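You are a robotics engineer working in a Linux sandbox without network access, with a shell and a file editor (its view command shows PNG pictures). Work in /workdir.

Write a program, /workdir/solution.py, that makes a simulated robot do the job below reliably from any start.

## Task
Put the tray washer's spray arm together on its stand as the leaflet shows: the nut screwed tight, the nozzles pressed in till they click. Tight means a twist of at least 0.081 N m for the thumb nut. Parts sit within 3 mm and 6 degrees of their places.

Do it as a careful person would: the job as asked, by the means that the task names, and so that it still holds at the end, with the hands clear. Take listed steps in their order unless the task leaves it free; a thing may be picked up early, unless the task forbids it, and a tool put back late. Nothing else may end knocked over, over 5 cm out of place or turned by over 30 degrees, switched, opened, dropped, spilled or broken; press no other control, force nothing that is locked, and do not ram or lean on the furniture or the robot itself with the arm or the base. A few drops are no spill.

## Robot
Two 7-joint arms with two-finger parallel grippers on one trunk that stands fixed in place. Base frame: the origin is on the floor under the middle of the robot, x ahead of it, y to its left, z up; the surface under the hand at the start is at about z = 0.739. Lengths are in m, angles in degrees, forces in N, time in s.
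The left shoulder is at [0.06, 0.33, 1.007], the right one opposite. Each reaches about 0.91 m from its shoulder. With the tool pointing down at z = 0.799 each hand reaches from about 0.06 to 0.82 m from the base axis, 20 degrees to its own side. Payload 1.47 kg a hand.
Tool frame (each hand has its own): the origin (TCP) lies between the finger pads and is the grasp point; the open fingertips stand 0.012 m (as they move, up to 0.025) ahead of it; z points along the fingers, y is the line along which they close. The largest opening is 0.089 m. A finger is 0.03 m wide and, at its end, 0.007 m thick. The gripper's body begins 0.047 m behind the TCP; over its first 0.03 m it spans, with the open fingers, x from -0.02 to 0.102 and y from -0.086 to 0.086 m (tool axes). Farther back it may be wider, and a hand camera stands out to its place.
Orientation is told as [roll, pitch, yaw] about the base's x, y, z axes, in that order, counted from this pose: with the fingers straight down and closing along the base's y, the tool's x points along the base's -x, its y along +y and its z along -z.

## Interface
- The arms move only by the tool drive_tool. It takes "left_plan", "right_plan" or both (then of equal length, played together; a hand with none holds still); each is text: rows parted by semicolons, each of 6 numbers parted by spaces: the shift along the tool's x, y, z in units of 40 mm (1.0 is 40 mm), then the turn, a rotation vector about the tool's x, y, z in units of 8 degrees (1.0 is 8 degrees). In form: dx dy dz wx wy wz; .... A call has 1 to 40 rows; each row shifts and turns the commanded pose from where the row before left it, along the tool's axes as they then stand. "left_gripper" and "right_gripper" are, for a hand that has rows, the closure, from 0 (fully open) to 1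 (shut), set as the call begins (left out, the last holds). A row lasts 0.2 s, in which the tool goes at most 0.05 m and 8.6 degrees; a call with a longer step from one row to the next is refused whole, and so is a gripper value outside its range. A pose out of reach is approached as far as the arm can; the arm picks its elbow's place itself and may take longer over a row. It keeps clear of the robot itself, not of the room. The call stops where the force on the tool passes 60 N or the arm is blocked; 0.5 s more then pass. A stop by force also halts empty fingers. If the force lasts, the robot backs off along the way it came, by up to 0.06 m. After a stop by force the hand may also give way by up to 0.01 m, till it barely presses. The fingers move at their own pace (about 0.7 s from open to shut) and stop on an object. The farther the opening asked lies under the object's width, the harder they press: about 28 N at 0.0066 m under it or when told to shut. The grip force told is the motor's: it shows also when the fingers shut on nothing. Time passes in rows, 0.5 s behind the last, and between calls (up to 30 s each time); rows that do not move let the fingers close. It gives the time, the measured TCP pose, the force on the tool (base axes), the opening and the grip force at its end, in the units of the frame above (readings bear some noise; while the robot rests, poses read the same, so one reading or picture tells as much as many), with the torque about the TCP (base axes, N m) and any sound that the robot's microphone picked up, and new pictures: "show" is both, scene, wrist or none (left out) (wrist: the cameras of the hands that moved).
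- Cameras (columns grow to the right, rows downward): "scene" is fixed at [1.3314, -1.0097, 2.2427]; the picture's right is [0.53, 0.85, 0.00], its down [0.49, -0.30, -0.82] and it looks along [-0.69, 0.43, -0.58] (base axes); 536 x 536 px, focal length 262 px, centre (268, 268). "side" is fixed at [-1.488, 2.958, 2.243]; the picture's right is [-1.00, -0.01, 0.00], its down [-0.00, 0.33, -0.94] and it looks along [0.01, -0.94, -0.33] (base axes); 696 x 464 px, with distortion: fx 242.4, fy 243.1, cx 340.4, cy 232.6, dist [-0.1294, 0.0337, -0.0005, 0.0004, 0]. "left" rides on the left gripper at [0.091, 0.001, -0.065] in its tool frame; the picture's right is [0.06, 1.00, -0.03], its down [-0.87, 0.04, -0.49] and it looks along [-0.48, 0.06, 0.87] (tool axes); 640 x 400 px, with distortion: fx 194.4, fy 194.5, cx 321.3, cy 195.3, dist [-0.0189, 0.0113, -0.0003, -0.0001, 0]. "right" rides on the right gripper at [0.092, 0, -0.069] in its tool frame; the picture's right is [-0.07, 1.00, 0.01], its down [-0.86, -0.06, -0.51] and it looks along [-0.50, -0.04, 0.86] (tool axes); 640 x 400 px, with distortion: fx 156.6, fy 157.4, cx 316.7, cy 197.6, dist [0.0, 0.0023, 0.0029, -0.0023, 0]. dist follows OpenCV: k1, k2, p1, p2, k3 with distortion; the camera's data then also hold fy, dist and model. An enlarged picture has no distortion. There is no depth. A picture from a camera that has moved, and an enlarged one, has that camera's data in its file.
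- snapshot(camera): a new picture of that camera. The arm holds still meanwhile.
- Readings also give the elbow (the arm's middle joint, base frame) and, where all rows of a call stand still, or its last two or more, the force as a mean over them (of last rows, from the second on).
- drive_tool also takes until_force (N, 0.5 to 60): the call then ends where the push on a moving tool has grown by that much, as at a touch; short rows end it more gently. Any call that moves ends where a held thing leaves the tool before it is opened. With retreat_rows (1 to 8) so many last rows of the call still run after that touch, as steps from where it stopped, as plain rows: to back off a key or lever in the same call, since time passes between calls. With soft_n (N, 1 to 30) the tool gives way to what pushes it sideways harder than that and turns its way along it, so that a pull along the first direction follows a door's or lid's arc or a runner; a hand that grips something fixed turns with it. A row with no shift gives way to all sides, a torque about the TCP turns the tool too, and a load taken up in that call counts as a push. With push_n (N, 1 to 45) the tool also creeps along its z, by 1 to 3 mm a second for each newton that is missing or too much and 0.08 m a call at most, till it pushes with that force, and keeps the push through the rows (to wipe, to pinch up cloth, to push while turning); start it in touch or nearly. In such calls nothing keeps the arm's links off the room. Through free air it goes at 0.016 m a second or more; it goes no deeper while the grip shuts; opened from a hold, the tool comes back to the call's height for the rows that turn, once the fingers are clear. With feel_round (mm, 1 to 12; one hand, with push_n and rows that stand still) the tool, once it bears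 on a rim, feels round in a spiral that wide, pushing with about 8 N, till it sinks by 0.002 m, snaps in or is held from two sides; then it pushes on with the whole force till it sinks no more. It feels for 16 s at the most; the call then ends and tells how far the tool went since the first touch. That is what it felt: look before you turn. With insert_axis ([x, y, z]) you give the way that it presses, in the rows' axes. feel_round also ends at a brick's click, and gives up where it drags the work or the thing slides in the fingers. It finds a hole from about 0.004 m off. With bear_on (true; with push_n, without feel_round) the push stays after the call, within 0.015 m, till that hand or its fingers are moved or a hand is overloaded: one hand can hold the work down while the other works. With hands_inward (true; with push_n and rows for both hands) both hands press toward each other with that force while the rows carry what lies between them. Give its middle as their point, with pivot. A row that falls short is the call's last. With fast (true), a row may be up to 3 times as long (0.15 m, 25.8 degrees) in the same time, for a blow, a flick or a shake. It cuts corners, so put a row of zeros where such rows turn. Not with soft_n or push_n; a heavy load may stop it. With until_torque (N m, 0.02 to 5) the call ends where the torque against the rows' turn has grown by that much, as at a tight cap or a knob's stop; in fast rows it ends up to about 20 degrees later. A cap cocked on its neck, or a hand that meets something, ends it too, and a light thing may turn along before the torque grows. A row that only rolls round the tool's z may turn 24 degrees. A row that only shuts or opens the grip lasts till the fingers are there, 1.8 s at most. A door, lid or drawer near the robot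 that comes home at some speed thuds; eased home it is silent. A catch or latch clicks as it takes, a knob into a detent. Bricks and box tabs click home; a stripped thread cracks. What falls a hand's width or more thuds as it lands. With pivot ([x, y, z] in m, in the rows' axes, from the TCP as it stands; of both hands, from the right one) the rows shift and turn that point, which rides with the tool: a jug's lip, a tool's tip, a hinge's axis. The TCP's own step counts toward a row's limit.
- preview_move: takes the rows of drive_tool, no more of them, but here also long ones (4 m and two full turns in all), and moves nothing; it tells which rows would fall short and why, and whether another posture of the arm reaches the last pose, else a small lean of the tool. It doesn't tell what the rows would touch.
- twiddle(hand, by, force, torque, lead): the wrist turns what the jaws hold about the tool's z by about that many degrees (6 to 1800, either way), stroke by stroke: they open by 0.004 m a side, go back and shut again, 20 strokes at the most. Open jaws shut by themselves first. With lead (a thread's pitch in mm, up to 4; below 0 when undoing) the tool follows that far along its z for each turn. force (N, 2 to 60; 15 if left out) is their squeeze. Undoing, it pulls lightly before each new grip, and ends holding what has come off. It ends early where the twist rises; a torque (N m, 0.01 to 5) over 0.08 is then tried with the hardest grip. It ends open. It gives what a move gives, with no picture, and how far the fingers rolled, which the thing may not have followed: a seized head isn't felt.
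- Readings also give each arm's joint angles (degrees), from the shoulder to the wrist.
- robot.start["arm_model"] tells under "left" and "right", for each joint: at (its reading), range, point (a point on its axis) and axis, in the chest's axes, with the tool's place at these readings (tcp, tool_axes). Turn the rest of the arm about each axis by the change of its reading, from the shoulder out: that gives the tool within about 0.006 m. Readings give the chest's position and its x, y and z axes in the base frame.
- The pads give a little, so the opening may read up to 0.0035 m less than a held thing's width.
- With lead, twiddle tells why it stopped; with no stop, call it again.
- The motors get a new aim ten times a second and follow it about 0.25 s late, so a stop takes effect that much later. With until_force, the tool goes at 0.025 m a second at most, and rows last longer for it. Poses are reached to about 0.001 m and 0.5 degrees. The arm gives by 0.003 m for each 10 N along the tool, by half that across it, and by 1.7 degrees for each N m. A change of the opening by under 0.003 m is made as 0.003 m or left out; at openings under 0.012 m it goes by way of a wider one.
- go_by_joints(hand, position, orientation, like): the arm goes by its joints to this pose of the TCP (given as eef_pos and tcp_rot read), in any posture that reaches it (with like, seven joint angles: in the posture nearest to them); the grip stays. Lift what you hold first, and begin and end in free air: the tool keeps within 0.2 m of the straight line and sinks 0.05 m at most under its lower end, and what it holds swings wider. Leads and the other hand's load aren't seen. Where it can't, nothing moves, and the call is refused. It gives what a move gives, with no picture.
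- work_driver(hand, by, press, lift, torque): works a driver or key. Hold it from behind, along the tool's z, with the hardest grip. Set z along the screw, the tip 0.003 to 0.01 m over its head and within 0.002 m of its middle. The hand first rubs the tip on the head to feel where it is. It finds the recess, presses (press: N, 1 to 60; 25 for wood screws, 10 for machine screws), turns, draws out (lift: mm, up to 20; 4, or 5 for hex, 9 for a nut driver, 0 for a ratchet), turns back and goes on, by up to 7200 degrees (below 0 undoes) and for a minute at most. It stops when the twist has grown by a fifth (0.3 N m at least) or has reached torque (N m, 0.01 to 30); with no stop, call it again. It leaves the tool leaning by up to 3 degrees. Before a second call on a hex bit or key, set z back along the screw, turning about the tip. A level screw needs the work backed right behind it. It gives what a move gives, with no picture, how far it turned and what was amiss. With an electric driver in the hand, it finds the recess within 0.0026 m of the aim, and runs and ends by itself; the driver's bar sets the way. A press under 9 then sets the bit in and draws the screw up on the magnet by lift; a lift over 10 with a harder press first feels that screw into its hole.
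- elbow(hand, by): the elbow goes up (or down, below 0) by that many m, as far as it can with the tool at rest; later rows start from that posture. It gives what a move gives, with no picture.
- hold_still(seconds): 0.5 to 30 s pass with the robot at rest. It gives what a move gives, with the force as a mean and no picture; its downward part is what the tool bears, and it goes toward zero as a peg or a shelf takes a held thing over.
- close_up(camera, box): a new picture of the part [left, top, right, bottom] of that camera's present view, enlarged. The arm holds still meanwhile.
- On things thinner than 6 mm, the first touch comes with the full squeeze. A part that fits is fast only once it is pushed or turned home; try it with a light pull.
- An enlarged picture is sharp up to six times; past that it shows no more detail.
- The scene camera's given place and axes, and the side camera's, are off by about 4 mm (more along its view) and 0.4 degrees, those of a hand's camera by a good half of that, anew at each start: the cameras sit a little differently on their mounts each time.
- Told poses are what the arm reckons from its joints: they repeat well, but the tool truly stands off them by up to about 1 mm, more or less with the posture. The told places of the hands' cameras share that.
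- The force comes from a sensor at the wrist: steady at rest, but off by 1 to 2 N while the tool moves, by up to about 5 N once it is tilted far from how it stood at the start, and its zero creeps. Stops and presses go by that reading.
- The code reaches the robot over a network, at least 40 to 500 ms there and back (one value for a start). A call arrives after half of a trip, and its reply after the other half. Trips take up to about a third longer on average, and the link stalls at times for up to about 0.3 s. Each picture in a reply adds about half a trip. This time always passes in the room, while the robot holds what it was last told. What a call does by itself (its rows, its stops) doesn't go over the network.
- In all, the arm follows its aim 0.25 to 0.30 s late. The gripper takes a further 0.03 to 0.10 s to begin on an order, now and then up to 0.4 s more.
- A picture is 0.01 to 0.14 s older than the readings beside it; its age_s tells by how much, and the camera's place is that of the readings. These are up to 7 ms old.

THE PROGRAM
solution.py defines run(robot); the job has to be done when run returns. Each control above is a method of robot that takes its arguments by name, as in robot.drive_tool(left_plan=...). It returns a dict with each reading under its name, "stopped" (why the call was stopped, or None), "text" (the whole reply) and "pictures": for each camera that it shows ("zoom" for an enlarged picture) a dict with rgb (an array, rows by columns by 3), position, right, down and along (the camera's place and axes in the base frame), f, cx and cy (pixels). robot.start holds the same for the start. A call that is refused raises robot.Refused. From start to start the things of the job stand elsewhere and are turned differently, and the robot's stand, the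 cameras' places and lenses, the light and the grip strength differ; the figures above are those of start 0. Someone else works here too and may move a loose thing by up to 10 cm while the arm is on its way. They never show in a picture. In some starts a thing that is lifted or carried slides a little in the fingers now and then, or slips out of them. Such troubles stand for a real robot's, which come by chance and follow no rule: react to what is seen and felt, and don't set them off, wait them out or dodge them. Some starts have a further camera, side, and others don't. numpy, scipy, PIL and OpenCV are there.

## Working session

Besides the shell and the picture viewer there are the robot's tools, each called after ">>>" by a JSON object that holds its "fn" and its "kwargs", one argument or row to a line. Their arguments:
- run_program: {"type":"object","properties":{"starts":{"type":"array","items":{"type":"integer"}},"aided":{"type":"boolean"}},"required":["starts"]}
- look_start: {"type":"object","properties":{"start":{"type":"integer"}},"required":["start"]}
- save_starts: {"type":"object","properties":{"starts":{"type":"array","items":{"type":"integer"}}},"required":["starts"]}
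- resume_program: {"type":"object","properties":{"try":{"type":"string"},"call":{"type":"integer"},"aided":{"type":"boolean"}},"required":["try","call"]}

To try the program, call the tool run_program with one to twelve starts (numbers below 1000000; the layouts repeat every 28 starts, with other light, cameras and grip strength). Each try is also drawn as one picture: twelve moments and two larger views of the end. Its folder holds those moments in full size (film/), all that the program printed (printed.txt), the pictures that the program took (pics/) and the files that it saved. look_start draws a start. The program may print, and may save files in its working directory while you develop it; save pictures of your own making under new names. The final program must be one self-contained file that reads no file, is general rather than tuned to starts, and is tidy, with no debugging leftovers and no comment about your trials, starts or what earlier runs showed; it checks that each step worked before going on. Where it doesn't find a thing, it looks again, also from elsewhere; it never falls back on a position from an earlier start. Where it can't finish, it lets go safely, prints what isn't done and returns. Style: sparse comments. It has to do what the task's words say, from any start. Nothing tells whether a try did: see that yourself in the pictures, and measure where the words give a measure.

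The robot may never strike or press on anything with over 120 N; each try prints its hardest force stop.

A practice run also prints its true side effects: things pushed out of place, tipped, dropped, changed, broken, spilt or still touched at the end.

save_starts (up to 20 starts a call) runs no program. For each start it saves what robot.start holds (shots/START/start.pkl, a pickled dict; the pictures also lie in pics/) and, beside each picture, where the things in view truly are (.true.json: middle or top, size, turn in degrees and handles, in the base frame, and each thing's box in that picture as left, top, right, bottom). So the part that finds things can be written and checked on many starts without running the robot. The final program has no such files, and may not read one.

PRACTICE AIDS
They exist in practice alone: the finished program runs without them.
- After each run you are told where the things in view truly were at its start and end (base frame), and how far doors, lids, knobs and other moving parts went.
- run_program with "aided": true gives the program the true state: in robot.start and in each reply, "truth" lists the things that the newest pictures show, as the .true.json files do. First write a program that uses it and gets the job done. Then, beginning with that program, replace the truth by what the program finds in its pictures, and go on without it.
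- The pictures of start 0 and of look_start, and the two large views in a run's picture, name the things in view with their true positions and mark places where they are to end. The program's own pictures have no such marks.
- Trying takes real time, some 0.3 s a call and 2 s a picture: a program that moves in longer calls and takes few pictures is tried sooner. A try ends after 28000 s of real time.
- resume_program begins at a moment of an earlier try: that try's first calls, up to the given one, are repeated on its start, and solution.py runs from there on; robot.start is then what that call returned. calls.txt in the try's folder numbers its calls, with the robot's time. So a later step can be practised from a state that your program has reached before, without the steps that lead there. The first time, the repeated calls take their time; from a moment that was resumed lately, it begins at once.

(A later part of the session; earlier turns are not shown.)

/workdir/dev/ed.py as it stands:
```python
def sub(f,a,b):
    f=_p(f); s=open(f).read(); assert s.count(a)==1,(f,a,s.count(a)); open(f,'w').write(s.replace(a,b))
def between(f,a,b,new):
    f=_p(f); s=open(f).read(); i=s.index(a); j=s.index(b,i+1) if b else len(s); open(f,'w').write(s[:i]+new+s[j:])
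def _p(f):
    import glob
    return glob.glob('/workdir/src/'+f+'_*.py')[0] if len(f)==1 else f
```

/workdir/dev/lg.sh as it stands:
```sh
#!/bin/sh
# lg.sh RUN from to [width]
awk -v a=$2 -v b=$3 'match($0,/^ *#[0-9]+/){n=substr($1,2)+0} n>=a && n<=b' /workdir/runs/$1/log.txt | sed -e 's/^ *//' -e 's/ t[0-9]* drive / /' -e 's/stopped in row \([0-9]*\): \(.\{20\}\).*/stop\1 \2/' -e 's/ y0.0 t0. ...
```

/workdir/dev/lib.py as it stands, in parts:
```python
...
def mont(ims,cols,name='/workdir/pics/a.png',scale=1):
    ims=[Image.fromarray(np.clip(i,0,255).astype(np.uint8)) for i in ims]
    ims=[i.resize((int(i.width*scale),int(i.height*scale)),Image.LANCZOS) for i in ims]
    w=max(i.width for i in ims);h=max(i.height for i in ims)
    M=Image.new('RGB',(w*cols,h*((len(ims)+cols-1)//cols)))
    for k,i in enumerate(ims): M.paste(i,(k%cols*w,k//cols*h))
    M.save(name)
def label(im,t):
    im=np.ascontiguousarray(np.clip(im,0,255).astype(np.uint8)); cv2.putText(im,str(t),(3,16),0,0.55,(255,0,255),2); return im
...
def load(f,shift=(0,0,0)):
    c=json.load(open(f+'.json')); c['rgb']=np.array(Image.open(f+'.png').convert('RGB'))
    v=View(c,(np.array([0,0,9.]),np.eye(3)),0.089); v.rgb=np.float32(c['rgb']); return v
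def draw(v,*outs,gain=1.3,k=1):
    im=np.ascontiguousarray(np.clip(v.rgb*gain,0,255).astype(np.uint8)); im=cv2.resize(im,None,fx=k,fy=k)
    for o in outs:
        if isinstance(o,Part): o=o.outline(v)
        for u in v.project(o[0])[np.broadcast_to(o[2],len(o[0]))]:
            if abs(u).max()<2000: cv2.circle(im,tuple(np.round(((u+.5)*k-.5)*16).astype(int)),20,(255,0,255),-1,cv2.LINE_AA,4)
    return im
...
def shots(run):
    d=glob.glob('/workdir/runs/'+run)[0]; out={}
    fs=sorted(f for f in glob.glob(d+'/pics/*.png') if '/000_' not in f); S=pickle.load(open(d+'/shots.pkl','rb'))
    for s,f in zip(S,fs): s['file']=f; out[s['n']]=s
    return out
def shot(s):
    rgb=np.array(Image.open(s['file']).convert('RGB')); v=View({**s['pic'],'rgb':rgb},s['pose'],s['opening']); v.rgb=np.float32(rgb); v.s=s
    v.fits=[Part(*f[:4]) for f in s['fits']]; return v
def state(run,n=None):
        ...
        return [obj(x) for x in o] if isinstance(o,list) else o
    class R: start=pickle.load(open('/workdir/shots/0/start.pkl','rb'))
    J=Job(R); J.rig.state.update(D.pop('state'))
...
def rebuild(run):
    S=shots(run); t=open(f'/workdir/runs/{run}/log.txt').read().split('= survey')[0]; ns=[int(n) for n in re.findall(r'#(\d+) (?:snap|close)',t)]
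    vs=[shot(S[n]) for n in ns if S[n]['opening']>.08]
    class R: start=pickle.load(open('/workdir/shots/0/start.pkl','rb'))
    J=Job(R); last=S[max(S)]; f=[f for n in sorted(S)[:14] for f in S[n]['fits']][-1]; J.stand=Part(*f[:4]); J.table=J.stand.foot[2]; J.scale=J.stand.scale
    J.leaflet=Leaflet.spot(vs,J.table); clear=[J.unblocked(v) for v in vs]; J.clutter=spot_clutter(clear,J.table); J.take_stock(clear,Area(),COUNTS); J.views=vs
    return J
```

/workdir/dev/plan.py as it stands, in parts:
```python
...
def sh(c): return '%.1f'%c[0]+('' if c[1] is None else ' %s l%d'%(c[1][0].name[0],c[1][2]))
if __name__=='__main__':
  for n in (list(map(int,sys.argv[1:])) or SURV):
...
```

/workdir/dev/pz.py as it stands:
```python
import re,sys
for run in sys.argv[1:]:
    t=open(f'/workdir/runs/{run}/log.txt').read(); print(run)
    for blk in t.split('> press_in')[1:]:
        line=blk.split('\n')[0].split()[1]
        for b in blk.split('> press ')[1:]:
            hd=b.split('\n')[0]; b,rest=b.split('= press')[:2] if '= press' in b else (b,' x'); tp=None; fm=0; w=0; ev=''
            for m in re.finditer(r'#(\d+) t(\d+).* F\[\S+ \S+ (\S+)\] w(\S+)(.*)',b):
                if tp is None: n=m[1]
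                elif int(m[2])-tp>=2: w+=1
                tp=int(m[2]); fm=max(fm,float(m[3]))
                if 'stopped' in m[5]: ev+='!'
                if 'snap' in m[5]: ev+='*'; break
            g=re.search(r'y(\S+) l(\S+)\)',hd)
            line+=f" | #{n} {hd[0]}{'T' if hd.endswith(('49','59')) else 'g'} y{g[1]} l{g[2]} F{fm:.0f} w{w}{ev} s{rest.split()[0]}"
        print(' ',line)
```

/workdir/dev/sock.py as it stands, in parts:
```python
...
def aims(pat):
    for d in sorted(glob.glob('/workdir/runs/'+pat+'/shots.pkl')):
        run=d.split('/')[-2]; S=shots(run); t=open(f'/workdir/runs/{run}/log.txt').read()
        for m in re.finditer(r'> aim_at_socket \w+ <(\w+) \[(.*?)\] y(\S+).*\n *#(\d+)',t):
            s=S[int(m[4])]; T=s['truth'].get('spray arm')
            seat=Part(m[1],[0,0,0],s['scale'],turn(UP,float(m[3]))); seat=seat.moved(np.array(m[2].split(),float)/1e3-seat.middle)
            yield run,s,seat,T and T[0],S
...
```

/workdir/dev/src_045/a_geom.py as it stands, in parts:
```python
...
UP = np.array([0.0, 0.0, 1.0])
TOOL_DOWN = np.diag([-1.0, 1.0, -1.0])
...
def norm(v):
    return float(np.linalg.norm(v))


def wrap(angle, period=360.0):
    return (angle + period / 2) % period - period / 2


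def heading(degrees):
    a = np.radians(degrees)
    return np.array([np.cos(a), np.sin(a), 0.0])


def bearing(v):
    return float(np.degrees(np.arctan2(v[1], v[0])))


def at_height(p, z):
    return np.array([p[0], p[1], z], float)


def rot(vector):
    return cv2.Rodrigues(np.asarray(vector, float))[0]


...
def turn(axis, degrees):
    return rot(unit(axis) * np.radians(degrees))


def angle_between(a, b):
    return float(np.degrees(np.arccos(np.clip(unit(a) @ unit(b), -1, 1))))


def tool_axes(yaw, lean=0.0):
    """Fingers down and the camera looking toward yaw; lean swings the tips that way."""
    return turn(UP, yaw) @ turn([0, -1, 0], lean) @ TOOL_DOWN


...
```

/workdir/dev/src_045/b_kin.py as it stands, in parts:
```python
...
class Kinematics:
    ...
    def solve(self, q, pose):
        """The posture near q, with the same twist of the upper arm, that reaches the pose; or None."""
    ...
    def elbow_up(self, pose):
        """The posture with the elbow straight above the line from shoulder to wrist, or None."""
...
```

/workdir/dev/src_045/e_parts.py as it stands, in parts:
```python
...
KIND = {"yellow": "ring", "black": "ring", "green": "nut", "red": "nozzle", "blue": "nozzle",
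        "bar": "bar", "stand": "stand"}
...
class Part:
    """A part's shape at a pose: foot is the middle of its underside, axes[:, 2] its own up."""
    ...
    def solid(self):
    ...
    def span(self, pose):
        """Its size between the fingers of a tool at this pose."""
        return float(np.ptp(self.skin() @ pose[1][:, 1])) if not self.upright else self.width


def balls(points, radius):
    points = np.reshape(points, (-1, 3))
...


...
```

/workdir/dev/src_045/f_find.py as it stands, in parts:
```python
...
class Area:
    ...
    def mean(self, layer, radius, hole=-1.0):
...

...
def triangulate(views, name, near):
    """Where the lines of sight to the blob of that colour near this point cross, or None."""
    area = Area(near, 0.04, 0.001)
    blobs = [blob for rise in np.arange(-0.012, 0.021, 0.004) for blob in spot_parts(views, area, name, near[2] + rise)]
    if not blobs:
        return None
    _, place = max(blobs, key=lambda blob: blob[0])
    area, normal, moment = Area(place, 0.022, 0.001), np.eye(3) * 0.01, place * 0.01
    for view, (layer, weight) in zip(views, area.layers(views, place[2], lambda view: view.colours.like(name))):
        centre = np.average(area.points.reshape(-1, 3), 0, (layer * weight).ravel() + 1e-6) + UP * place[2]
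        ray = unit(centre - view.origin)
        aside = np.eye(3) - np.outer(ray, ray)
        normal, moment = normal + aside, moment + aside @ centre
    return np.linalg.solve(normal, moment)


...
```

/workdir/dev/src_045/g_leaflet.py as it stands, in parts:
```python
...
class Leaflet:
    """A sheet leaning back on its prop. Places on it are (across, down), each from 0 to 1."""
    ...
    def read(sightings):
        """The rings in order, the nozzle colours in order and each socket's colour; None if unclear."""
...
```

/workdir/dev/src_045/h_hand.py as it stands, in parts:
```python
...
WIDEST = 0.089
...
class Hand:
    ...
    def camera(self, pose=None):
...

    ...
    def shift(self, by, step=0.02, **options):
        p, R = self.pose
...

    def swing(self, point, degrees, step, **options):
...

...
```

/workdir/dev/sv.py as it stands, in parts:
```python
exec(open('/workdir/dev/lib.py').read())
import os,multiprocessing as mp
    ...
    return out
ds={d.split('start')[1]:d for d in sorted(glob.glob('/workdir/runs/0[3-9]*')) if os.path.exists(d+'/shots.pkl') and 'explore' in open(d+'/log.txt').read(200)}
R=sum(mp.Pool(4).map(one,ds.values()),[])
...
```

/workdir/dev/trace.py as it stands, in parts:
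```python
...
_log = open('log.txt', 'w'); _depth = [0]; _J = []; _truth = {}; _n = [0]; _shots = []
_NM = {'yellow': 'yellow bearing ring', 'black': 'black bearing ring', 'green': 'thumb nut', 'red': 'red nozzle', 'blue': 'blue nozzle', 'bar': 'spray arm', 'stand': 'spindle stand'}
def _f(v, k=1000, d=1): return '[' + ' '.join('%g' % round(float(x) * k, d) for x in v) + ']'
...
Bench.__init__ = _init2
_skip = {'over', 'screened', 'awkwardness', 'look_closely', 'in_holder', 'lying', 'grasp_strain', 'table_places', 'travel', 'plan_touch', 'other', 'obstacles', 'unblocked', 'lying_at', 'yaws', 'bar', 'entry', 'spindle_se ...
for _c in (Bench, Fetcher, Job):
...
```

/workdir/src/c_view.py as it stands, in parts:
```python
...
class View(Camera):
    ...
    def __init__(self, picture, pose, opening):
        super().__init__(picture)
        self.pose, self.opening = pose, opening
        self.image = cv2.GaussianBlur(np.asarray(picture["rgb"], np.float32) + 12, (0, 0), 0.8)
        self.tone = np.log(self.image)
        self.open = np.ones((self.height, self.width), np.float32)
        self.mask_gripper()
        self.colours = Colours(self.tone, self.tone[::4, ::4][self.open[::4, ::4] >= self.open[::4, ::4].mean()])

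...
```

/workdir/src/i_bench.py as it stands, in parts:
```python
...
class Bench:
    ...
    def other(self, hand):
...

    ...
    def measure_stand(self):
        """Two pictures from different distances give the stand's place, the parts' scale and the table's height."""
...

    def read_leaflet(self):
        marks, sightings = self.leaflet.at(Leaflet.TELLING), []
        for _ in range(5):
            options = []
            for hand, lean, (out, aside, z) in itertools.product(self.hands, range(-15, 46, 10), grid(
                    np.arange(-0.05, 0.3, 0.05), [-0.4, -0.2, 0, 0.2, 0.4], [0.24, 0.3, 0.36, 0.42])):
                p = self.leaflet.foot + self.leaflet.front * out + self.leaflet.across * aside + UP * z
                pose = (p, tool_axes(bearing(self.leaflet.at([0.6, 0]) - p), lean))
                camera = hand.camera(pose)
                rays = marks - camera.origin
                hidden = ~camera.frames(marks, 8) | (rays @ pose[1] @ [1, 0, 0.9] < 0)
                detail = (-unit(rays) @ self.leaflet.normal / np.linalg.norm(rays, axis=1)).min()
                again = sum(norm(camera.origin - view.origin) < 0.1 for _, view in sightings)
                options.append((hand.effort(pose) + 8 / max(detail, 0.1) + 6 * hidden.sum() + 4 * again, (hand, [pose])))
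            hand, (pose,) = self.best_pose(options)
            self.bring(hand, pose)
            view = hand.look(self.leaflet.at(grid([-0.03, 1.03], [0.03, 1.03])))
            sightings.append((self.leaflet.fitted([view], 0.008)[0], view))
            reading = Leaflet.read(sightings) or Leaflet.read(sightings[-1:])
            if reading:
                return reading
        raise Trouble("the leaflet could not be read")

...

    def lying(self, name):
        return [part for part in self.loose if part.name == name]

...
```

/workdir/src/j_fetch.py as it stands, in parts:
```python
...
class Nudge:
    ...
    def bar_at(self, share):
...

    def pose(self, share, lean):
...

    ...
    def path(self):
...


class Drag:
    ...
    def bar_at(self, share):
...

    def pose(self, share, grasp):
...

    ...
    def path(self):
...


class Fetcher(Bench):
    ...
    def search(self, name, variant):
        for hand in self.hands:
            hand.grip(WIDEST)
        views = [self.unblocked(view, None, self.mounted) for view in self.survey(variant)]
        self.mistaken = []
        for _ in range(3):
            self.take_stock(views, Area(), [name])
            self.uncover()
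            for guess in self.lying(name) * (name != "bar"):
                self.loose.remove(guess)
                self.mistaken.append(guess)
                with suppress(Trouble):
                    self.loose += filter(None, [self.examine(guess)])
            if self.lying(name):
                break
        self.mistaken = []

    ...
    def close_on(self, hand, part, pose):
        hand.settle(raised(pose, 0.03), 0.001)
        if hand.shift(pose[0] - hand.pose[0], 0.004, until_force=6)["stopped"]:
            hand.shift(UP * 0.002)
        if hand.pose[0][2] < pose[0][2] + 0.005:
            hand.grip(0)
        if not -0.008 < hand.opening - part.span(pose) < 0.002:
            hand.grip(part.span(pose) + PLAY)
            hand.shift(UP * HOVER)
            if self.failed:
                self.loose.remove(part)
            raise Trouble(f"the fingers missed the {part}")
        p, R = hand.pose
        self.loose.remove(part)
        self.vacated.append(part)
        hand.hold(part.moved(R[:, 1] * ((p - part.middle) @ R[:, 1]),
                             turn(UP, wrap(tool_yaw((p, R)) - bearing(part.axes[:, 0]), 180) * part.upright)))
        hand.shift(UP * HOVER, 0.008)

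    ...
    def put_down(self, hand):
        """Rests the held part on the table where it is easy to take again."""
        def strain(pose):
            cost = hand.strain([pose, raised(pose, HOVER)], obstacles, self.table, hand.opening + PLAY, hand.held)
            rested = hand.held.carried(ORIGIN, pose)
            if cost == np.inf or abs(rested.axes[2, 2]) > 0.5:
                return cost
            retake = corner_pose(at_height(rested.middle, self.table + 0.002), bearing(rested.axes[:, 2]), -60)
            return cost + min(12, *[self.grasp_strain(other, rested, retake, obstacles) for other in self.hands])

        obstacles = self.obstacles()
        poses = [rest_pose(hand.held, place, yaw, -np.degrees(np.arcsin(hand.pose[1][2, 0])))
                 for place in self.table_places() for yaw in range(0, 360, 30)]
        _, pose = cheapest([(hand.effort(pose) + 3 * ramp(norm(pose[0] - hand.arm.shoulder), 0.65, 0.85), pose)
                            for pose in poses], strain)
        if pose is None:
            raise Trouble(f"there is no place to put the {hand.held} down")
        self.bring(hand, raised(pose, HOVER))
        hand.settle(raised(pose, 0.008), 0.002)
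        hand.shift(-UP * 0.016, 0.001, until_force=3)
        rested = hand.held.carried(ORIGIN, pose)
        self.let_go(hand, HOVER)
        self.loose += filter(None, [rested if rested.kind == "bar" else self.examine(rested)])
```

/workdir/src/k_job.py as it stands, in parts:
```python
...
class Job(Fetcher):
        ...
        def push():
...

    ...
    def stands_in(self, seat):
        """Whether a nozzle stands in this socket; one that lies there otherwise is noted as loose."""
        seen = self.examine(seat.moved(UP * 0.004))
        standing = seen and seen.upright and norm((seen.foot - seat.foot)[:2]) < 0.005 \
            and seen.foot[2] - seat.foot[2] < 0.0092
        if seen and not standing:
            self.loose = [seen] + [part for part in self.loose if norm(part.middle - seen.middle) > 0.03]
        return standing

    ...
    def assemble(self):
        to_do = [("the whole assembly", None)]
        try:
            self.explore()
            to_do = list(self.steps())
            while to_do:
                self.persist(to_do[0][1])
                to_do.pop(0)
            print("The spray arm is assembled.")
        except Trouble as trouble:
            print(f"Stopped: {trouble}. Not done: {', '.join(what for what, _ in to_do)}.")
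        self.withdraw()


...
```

```bash
cd /workdir && cat > dev/plan2.py <<'EOF'
exec(open('/workdir/dev/lib.py').read())
import os,multiprocessing as mp,types,io,contextlib,collections,traceback
cv2.setNumThreads(1)
if not os.path.exists('/workdir/dev/layouts.pkl'):
    ds={int(d.split('start')[1])%28:d for d in sorted(glob.glob('/workdir/runs/0[3-9]*')) if os.path.exists(d+'/shots.pkl') and 'read_leaflet' in open(d+'/log.txt').read(9000) and 'explore' in open(d+'/log.txt').read(200)}
    L={}
    for k,d in ds.items():
        J=rebuild(os.path.basename(d)); z=UP*(.739-J.table)
        L[k]=dict(stand=J.stand.foot+z,leaflet=J.leaflet.pose,clutter=J.clutter+z,loose=[(p.name,p.foot+z,bearing(p.axes[:,0])) for p in J.loose],scale=J.scale)
    pickle.dump(L,open('/workdir/dev/layouts.pkl','wb'))
L=pickle.load(open('/workdir/dev/layouts.pkl','rb')); START=pickle.load(open('/workdir/shots/0/start.pkl','rb'))
def layout(seed):
    r=np.random.default_rng(seed); keys=sorted(L)
    if seed<len(keys): l=L[keys[seed]]; s=l['scale']; return Part('stand',l['stand'],s),Leaflet(*l['leaflet'],.739),l['clutter'],[Part(n,f,s,turn(UP,y)) for n,f,y in l['loose']],s
    far=r.random()<.35; fam=[k for k in keys if (k in(0,1,3,16,27))==far]; s=r.uniform(.975,1.045); pick=lambda:L[r.choice(fam)]; jit=lambda:at_height(r.normal(0,.015,3),0)
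    while True:
        moved=r.integers(10); push=lambda i:heading(r.uniform(0,360))*r.uniform(.04,.1)*(i==moved)
        st=Part('stand',pick()['stand']+jit()+push(0),s); x,y,f,w=pick()['leaflet']; j=jit(); lf=Leaflet(x+j[0],y+j[1],f+r.normal(0,3),w,.739); cl=pick()['clutter']
        groups=[balls(at_height(st.foot,0),.085*s),balls(lf.solid(.011)[::3]*[1,1,0],.011),balls(np.vstack([cl*[1,1,0],[9,9,0]]),0)]; loose=[]
        for i,names in enumerate((['bar'],['yellow'],['black'],['green'],['red','blue'])):
            ps=[Part(n,f,s,turn(UP,y)) for n,f,y in pick()['loose'] if n in names]; c=np.mean([p.foot for p in ps],0); d=jit()+push(i+1); T=turn(UP,r.normal(0,8)); ps=[p.moved(d,T,c) for p in ps]; loose+=ps
            g=np.vstack([p.solid() for p in ps])*[1,1,0,1]; g[:,3]+=.015*(i==4); groups.append(g)
        if all((cdist(a[:,:3],b[:,:3])-a[:,3:]-b[:,3]).min()>.012 for a,b in itertools.combinations(groups,2)) and max(p.foot[0] for p in loose)<.9 and st.foot[0]<.77: return st,lf,cl,loose,s
class Fake:
    Refused=KeyboardInterrupt; start=START; span=0
    def put(s,h,p,R,q):
        return {f'{h}_eef_pos':p,f'{h}_tcp_rot':Rotation.from_matrix(R@TOOL_DOWN).as_euler('xyz',degrees=True),f'{h}_joint angles':np.degrees(q),'stopped':None}
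    def go_by_joints(s,hand,position,orientation,like): return {f'{hand}_eef_pos':position,f'{hand}_tcp_rot':orientation,f'{hand}_joint angles':like,'stopped':None}
    def drive_tool(s,**k):
        H=s.J.hands['right_plan' in k]; h=H.name; p,R=H.pose; q=H.joints
        for row in k[h+'_plan'].split(';'):
            v=np.array(row.split(),float); p=p+R@v[:3]*.04; R=R@rot(np.radians(v[3:]*8)); n=H.arm.solve(q,(p,R)); q=q if n is None else n
        if n is None: s.J.notes['stretch']+=1
        o=s.put(h,p,R,q)
        if h+'_gripper' in k: o[h+'_width']=max(s.span,(1-k[h+'_gripper'])*WIDEST)
        return o
fit_part=lambda v,p,*a,**k:(p,.6)
Hand.look=lambda s,p=None:types.SimpleNamespace(origin=s.camera().origin,pose=s.pose)
Leaflet.fitted=lambda s,*a:(s,1); Leaflet.read=staticmethod(lambda s:(['yellow','black'],['blue','red'],['red']+['blue']*4+['red']))
class Sim(Job):
    def unblocked(s,v,*a): return v
    def sight(s,h,p): return p
    def examine(s,g): return g
    def stands_in(s,seat): return s.standing==len(s.mounted)
    def rise_over(s,h,seat): return 0
    def lower(s,h,z): h.shift(UP*(z-h.pose[0][2])); return True
    def stroke(s,h,nut,span,idle): span and h.swing(nut.foot,-span,7.5); return span
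    def press(s,h,hover,mouth,limit): s.rig.clicks+=limit>19; s.standing=len(s.mounted); h.shift(-UP*.012); return .012
    def close_on(s,h,p,pose): s.rig.robot.span=p.span(pose); super().close_on(h,p,pose); s.rig.robot.span=0; s.notes['lean']=max(s.notes['lean'],round(angle_between(-pose[1][:,2],UP)))
    def draw_in(s,n): s.slide=n; s.notes[type(n).__name__]+=1; super().draw_in(n)
    def look_round(s,h,p): s.loose[s.loose.index(p)]=s.slide.bar_at(s.r.uniform(.92,1.05))
    def put_down(s,h): s.notes['put']+=1; super().put_down(h)
    def plan_bar_turn(s,b): r=super().plan_bar_turn(b); s.notes['turn']+=bool(r); return r
    def plan_push(s,seat,k): r=super().plan_push(seat,k); s.notes['nohelp']+=abs(k)>140 and not r[2]; return r
    def back_off(s): s.notes['retry']+=1; super().back_off()
    def explore(s):
        for h in s.hands: pose=(np.array([.5,.23*h.side,1.15]),tool_axes(240*h.side,10)); s.rig.state.update(s.rig.robot.put(h.name,*pose,h.arm.elbow_up(pose)))
        s.measure_stand()
def make(seed):
    F=Fake(); J=F.J=Sim(F); J.notes=collections.Counter(); J.standing=0; J.r=np.random.default_rng(seed); J.stand,J.leaflet,J.clutter,J.loose,J.scale=layout(seed); return J
def one(seed):
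    J=make(seed); o=io.StringIO()
    try:
        with contextlib.redirect_stdout(o): J.assemble()
    except Exception: o.write(traceback.format_exc(-2)[-300:])
    far=lambda p:round(min(norm((p.foot-h.arm.shoulder)[:2]) for h in J.hands),2)
    return seed,o.getvalue().split('. Not')[0].strip(),{k:int(v) for k,v in J.notes.items() if v},J.stand.foot[:2].round(2),far(J.stand),len(J.mounted)
if __name__=='__main__':
    a=list(map(int,sys.argv[1:])); R=mp.Pool(os.cpu_count()).map(one,range(*a) if len(a)==2 else a,1)
    print('ok',sum('assembled' in r[1] for r in R),'of',len(R),{k:sum(k in r[2] for r in R) for k in('Nudge','Drag','turn','put','retry','nohelp','stretch')})
    for r in R:
        if 'assembled' not in r[1]: print(*r)
EOF
nproc; time OMP_NUM_THREADS=1 python3 dev/plan2.py 0 60 2>&1 | cut -c1-200 | tail -20
```

```text
2
ok 60 of 60 {'Nudge': 31, 'Drag': 13, 'turn': 3, 'put': 0, 'retry': 0, 'nohelp': 0, 'stretch': 6}
real	4m22.885s
user	7m51.690s
sys	0m0.580s
```

```bash
cd /workdir; (OMP_NUM_THREADS=1 setsid nohup python3 dev/plan2.py 60 260 > /tmp/plan2.txt 2>&1 &) ; sh dev/lg.sh 050_start78 228 480 140 | grep "> take \|> close_on\|gripper=1\|until_force=6\|!!" | sed -E 's/ F\[[^]]*\]//; s/ T-?[0-9.]+//' | head -22; echo; grep -n -B3 -A1 "force on the tool\|60 N" runs/050_start73/log.txt | sed 's/  */ /g' | cut -c1-170 | head -8
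```

```text
#228 l gripper=1 p[702.3 117.7 840.4] r[-5 6 75] w0.0 
!! take Trouble('the blue nozzle has left the fingers')
> take <blue [722 157 759.3] err[-1 -4 0.3] tt0> left ([722 157 784.6] y165 l0)
> close_on left <blue [723.4 160.6 759.3] err[0.4 -0.4 0.3] tt0> ([723.4 160.6 784.6] y165 l0)
#243 l until_force=6 p[724.4 161.8 791.5] r[0 0 165] w32.4 stop8 the force on the too
!! close_on Trouble('the fingers missed the blue nozzle')
> take <blue [674 178 759.3] err[1 -2 0.3] tt0> left ([674 178 784.6] y-120 l0)
> close_on left <blue [672.7 180.3 759.3] err[-0.3 0.3 0.3] tt0> ([672.7 180.3 784.6] y-120 l0)
#260 l until_force=6 p[671.9 180.1 784.6] r[0 0 -120] w32.9 
#261 l gripper=1 p[672 181 785] r[0 -0 -120] w18.4 
> take <blue [716 123.1 765.1] y-44.3 t90.0 err[-0 0.1 0.1] tt90> left ([724.7 132.1 783.1] y-134 l0)
> close_on left <blue [716.1 123.3 765.1] y-44.5 t90.0 err[0.1 0.3 0.1] tt90> ([724.9 132.2 783.1] y-134 l-0)
#322 l until_force=6 p[725.6 132.3 797] r[0 0 -134] w32.4 stop7 the force on the too
!! close_on Trouble('the fingers missed the blue nozzle')
> take <blue [716.1 123.3 765.1] y-44.5 t90.0 err[0.1 0.3 0.1] tt90> left ([726.3 133.6 783.1] y46 l0)
> close_on left <blue [715.9 123.4 765.1] y-45.5 t90.0 err[-0.1 0.4 0.1] tt90> ([726.2 133.6 783.1] y45 l0)
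#340 l until_force=6 p[726.5 133.7 797.2] r[-0 -0 44] w32.4 stop7 the force on the too
!! close_on Trouble('the fingers missed the blue nozzle')
> take <blue [716.3 123.1 765.1] y-44.2 t90.0 err[0.3 0.1 0.1] tt90> left ([712.3 126.9 783] y136 l0)
> close_on left <blue [716.4 123.2 765.1] y-44.4 t90.0 err[0.4 0.2 0.1] tt90> ([712.5 127.1 783] y136 l-0)
#360 l until_force=6 p[712.4 127.3 795.6] r[-0 0 136] w39.1 stop8 the force on the too
!! close_on Trouble('the fingers missed the blue nozzle')

88- #54 t90 drive r p[684.2 24.5 873.6] r[0 10 165] F[0.1 -0.2 -0.1] w31.6 T0.02 
89- = present (<yellow [682.6 24.2 791] y0.0 t0.0>, ([683.4 24.2 816.6] y165 l-10)) 
90- > lower right 0.82
91: #55 t94 drive r until_force=6 p[682.7 24.8 851.7] r[0 10 165] F[-0.9 -0.1 -0.2] w31.6 T0.0 stopped in row 11: the force on the tool changed by as much as was asked; t
92- #56 t95 drive r p[682.6 24.8 851.6] r[0 10 165] F[-1.6 -0.6 2.2] w31.6 T-0.01 
--
193- #99 t178 drive r p[682.9 25.9 874.5] r[-0 20 -130] F[0.7 0.1 -1.7] w33.6 T0.03 
194- = present (<bar [683 24.6 805.5] y50.0 t0.0>, ([682.7 25.6 827.7] y-130 l-20)) 
```

```bash
cd /workdir && grep -n "stopped" runs/050_start73/log.txt | grep -v "as was asked\|torque\|twist" | sed 's/  */ /g' | cut -c1-250 | head -3; python3 dev/pz.py 050_start73 | sed -E 's/ y-?[0-9]+//g' | tail -5; n=$(sh dev/lg.sh 050_start78 315 322 | grep close_up | tail -1 | tr -dc 0-9); python3 - <<EOF
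exec(open('/workdir/dev/lib.py').read())
S=shots('050_start78'); a=max(k for k in S if k<243)
mont([label(draw(shot(S[k])),k) for k in (a,$n)],2,scale=.7)
EOF
```

```text
1226: #619 t1108 drive l gripper=1 p[606.8 185.3 788.1] r[0 0 -164] F[1.8 2.2 4.9] w0.0 T0.0 stops so far: 1, the hardest at 60 N | stopped in row 1: the force on the tool passed its limit at 60 N (the readings are from after the stop); the commanded
  -143 | #534 lg l0 F17 w3* s0.0128
  143
  143
  143 | #829 lg l10 F20 w6 s0.00431
  143 | #866 lg l10 F20 w6 s0.0103 | #900 lT l-20 F8 w2* s0.0104
```

View /workdir/pics/a.png

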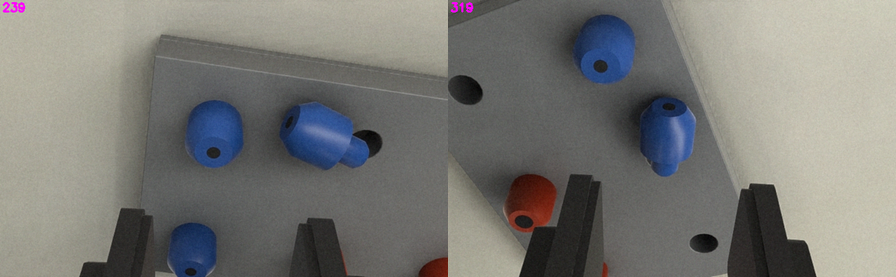

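```bash
cd /workdir && cat > /tmp/e.py <<'EOF'
exec(open('/workdir/dev/ed.py').read())
sub('f','_, place = max(blobs, key=lambda blob: blob[0])','_, place = max(blobs, key=lambda blob: blob[0] - 12 * norm((blob[1] - near)[:2]))')
sub('i','''    def lying(self, name):''','''    def note_loose(self, part):
        if part:
            self.loose = [part] + [other for other in self.loose if norm(other.middle - part.middle) > 0.014]

    def lying(self, name):''')
sub('j','self.loose += filter(None, [self.examine(guess)])','self.note_loose(self.examine(guess))')
sub('j','''            for guess in self.lying(name) * (name != "bar"):
                self.loose.remove(guess)
                self.mistaken.append(guess)
''','''            guesses = self.lying(name) * (name != "bar")
            self.loose = [part for part in self.loose if part not in guesses]
            self.mistaken += guesses
            for guess in guesses:
''')
sub('j','self.loose += filter(None, [rested if rested.kind == "bar" else self.examine(rested)])','self.note_loose(rested if rested.kind == "bar" else self.examine(rested))')
sub('j','''            if self.failed:
                self.loose.remove(part)
''','''            if self.failed:
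                self.loose.remove(part)
                self.note_loose(part.kind != "bar" and self.examine(part))
''')
sub('k','''        if seen and not standing:
            self.loose = [seen] + [part for part in self.loose if norm(part.middle - seen.middle) > 0.03]
''','''        if not standing:
            self.note_loose(seen)
''')
sub('dev/trace.py',"_skip = {'over',","_skip = {'over', 'note_loose',")
EOF
python3 /tmp/e.py; sh dev/lg.sh 050_start73 606 621 170 | grep -v "^fit\|go_by\|go_and" | tail -12
```

```text
#616 close_up l
= confirm <red [605.9 180.1 756.3] y1.1 t23.6 err[4.9 -0.9 3.3] tt90> 
> close_on left <red [605.9 180.1 756.3] y1.1 t23.6 err[4.9 -0.9 3.3] tt90> ([604.7 185.1 783] y-164 l0)
#617 l  p[605.3 185.3 813.5] r[-0 0 -164] F[0.6 0.6 -0.1] w31.9 T0.02 
#618 l until_force=6 p[604.7 184 782.5] r[-0 0 -164] F[0.6 0.7 -0.2] w31.9 T0.02 
#619 l gripper=1 p[606.8 185.3 788.1] r[0 0 -164] F[1.8 2.2 4.9] w0.0 T0.0 | stop1 the force on the too
#620 l gripper=0.642 p[606.8 185.2 788.1] r[-0 0 -164] F[0.5 1.1 -0.1] w31.9 T0.02 
#621 l  p[605.4 184.3 840.1] r[-0 -0 -164] F[1.2 1 -0.6] w31.9 T0.01 
!! close_on Trouble('the fingers missed the red nozzle')
> back_off 
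> press_in red 143 True
> find_bar 
```

```bash
cd /workdir && sh dev/lg.sh 050_start73 560 616 150 | grep "examine\|close_up" | tail -6; python3 - <<'EOF'
exec(open('/workdir/dev/lib.py').read())
S=shots('050_start73'); ks=[k for k in S if k<=616][-3:]
mont([label(draw(shot(S[k]),*([Part(*max(S[k]['fits'],key=lambda f:f[4])[:4])] if S[k]['fits'] else [])),k) for k in ks],3,scale=.65); print([[round(f[4],2) for f in S[k]['fits']] for k in ks])
EOF
```

```text
#604 close_up l
> examine <red [600 180 752.9] y-0.2 t90.3>
#611 close_up l
#613 close_up l
= examine <red [601 180.2 756.3] y1.1 t23.6 err[0 -0.8 3.3] tt90> 
#616 close_up l
[[], [0.3, 0.28, 0.27, 0.23, 0.27, 0.25, 0.23, 0.24, 0.19, 0.23, 0.19, 0.22, 0.22, 0.22, 0.26, 0.26, 0.28, 0.28, 0.24, 0.2, 0.26, 0.25, 0.3, 0.29, 0.28, 0.28, 0.28], [0.34, 0.34]]
```

View /workdir/pics/a.png

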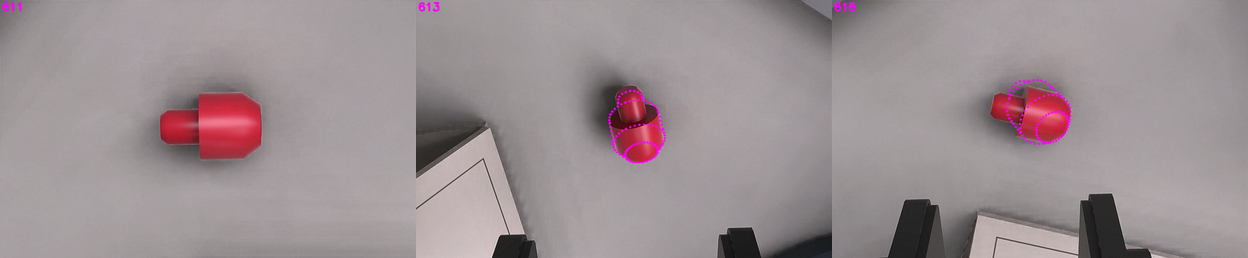

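```bash
cd /workdir; cat > dev/ex.py <<'EOF'
exec(open('/workdir/dev/lib.py').read())
import os
NM={'yellow':'yellow bearing ring','black':'black bearing ring','green':'thumb nut','red':'red nozzle','blue':'blue nozzle'}
def pairs(pattern):
    for d in sorted(glob.glob('/workdir/runs/'+pattern)):
        if not os.path.exists(d+'/shots.pkl'): continue
        run=os.path.basename(d); S=shots(run)
        for blk in open(d+'/log.txt').read().split('> examine <')[1:]:
            name,g=re.match(r'(\w+) \[(.*?)\]',blk).groups(); g=np.array(g.split(),float)/1e3; ns=[int(n) for n in re.findall(r'#(\d+) close_up',blk)[:2]]
            if len(ns)<2 or len(S[ns[1]]['fits'])<20: continue
            ts=[min(S[n]['truth'].get(NM[name],[]),key=lambda t:norm(g-t['centre']),default=None) for n in ns]
            if None in ts or norm(g-ts[1]['centre'])>.025: continue
            yield run,name,g,[S[n] for n in ns],ts
if __name__=='__main__':
    good=[]
    for run,name,g,ss,ts in pairs(sys.argv[1]):
        f=max(ss[1]['fits'][-5:],key=lambda f:f[4]); p=Part(*f[:4]); e=norm(p.middle-ts[1]['centre'])*1e3; dt=abs(wrap(angle_between(p.axes[:,2],UP)-ts[1]['tilt'],180 if KIND[name]=='ring' else 360))
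        if e>3.5 or dt>10: print(run,ss[1]['n'],name,'q%.2f e%.1f dt%.0f'%(f[4],e,dt),'moved between %.0f'%(norm(np.subtract(ts[0]['centre'],ts[1]['centre']))*1e3),'tri',((triangulate([shot(s) for s in ss],name,g)-ts[1]['centre'])*1e3).round())
        else: good.append(f[4])
    print(len(good),np.percentile(good,[0,5,25,50]).round(2))
EOF
python3 dev/ex.py '050*'
```

```text
050_start73 613 red q0.30 e1.3 dt66 moved between 0 tri [ 0. -2. -0.]
050_start73 815 red q0.38 e2.1 dt11 moved between 0 tri [1. 0. 2.]Traceback (most recent call last):
  File "/workdir/dev/ex.py", line 18, in <module>
    if e>3.5 or dt>10: print(run,ss[1]['n'],name,'q%.2f e%.1f dt%.0f'%(f[4],e,dt),'moved between %.0f'%(norm(np.subtract(ts[0]['centre'],ts[1]['centre']))*1e3),'tri',((triangulate([shot(s) for s in ss],name,g)-ts[1]['centre'])*1e3).round())
                                                                                                                                                                        ~~~~~~~~~~~~~~~~~~~~~~~~~~~~~~~~~~~~~~~~~^~~~~~~~~~~~~~~~
TypeError: unsupported operand type(s) for -: 'NoneType' and 'list'
```

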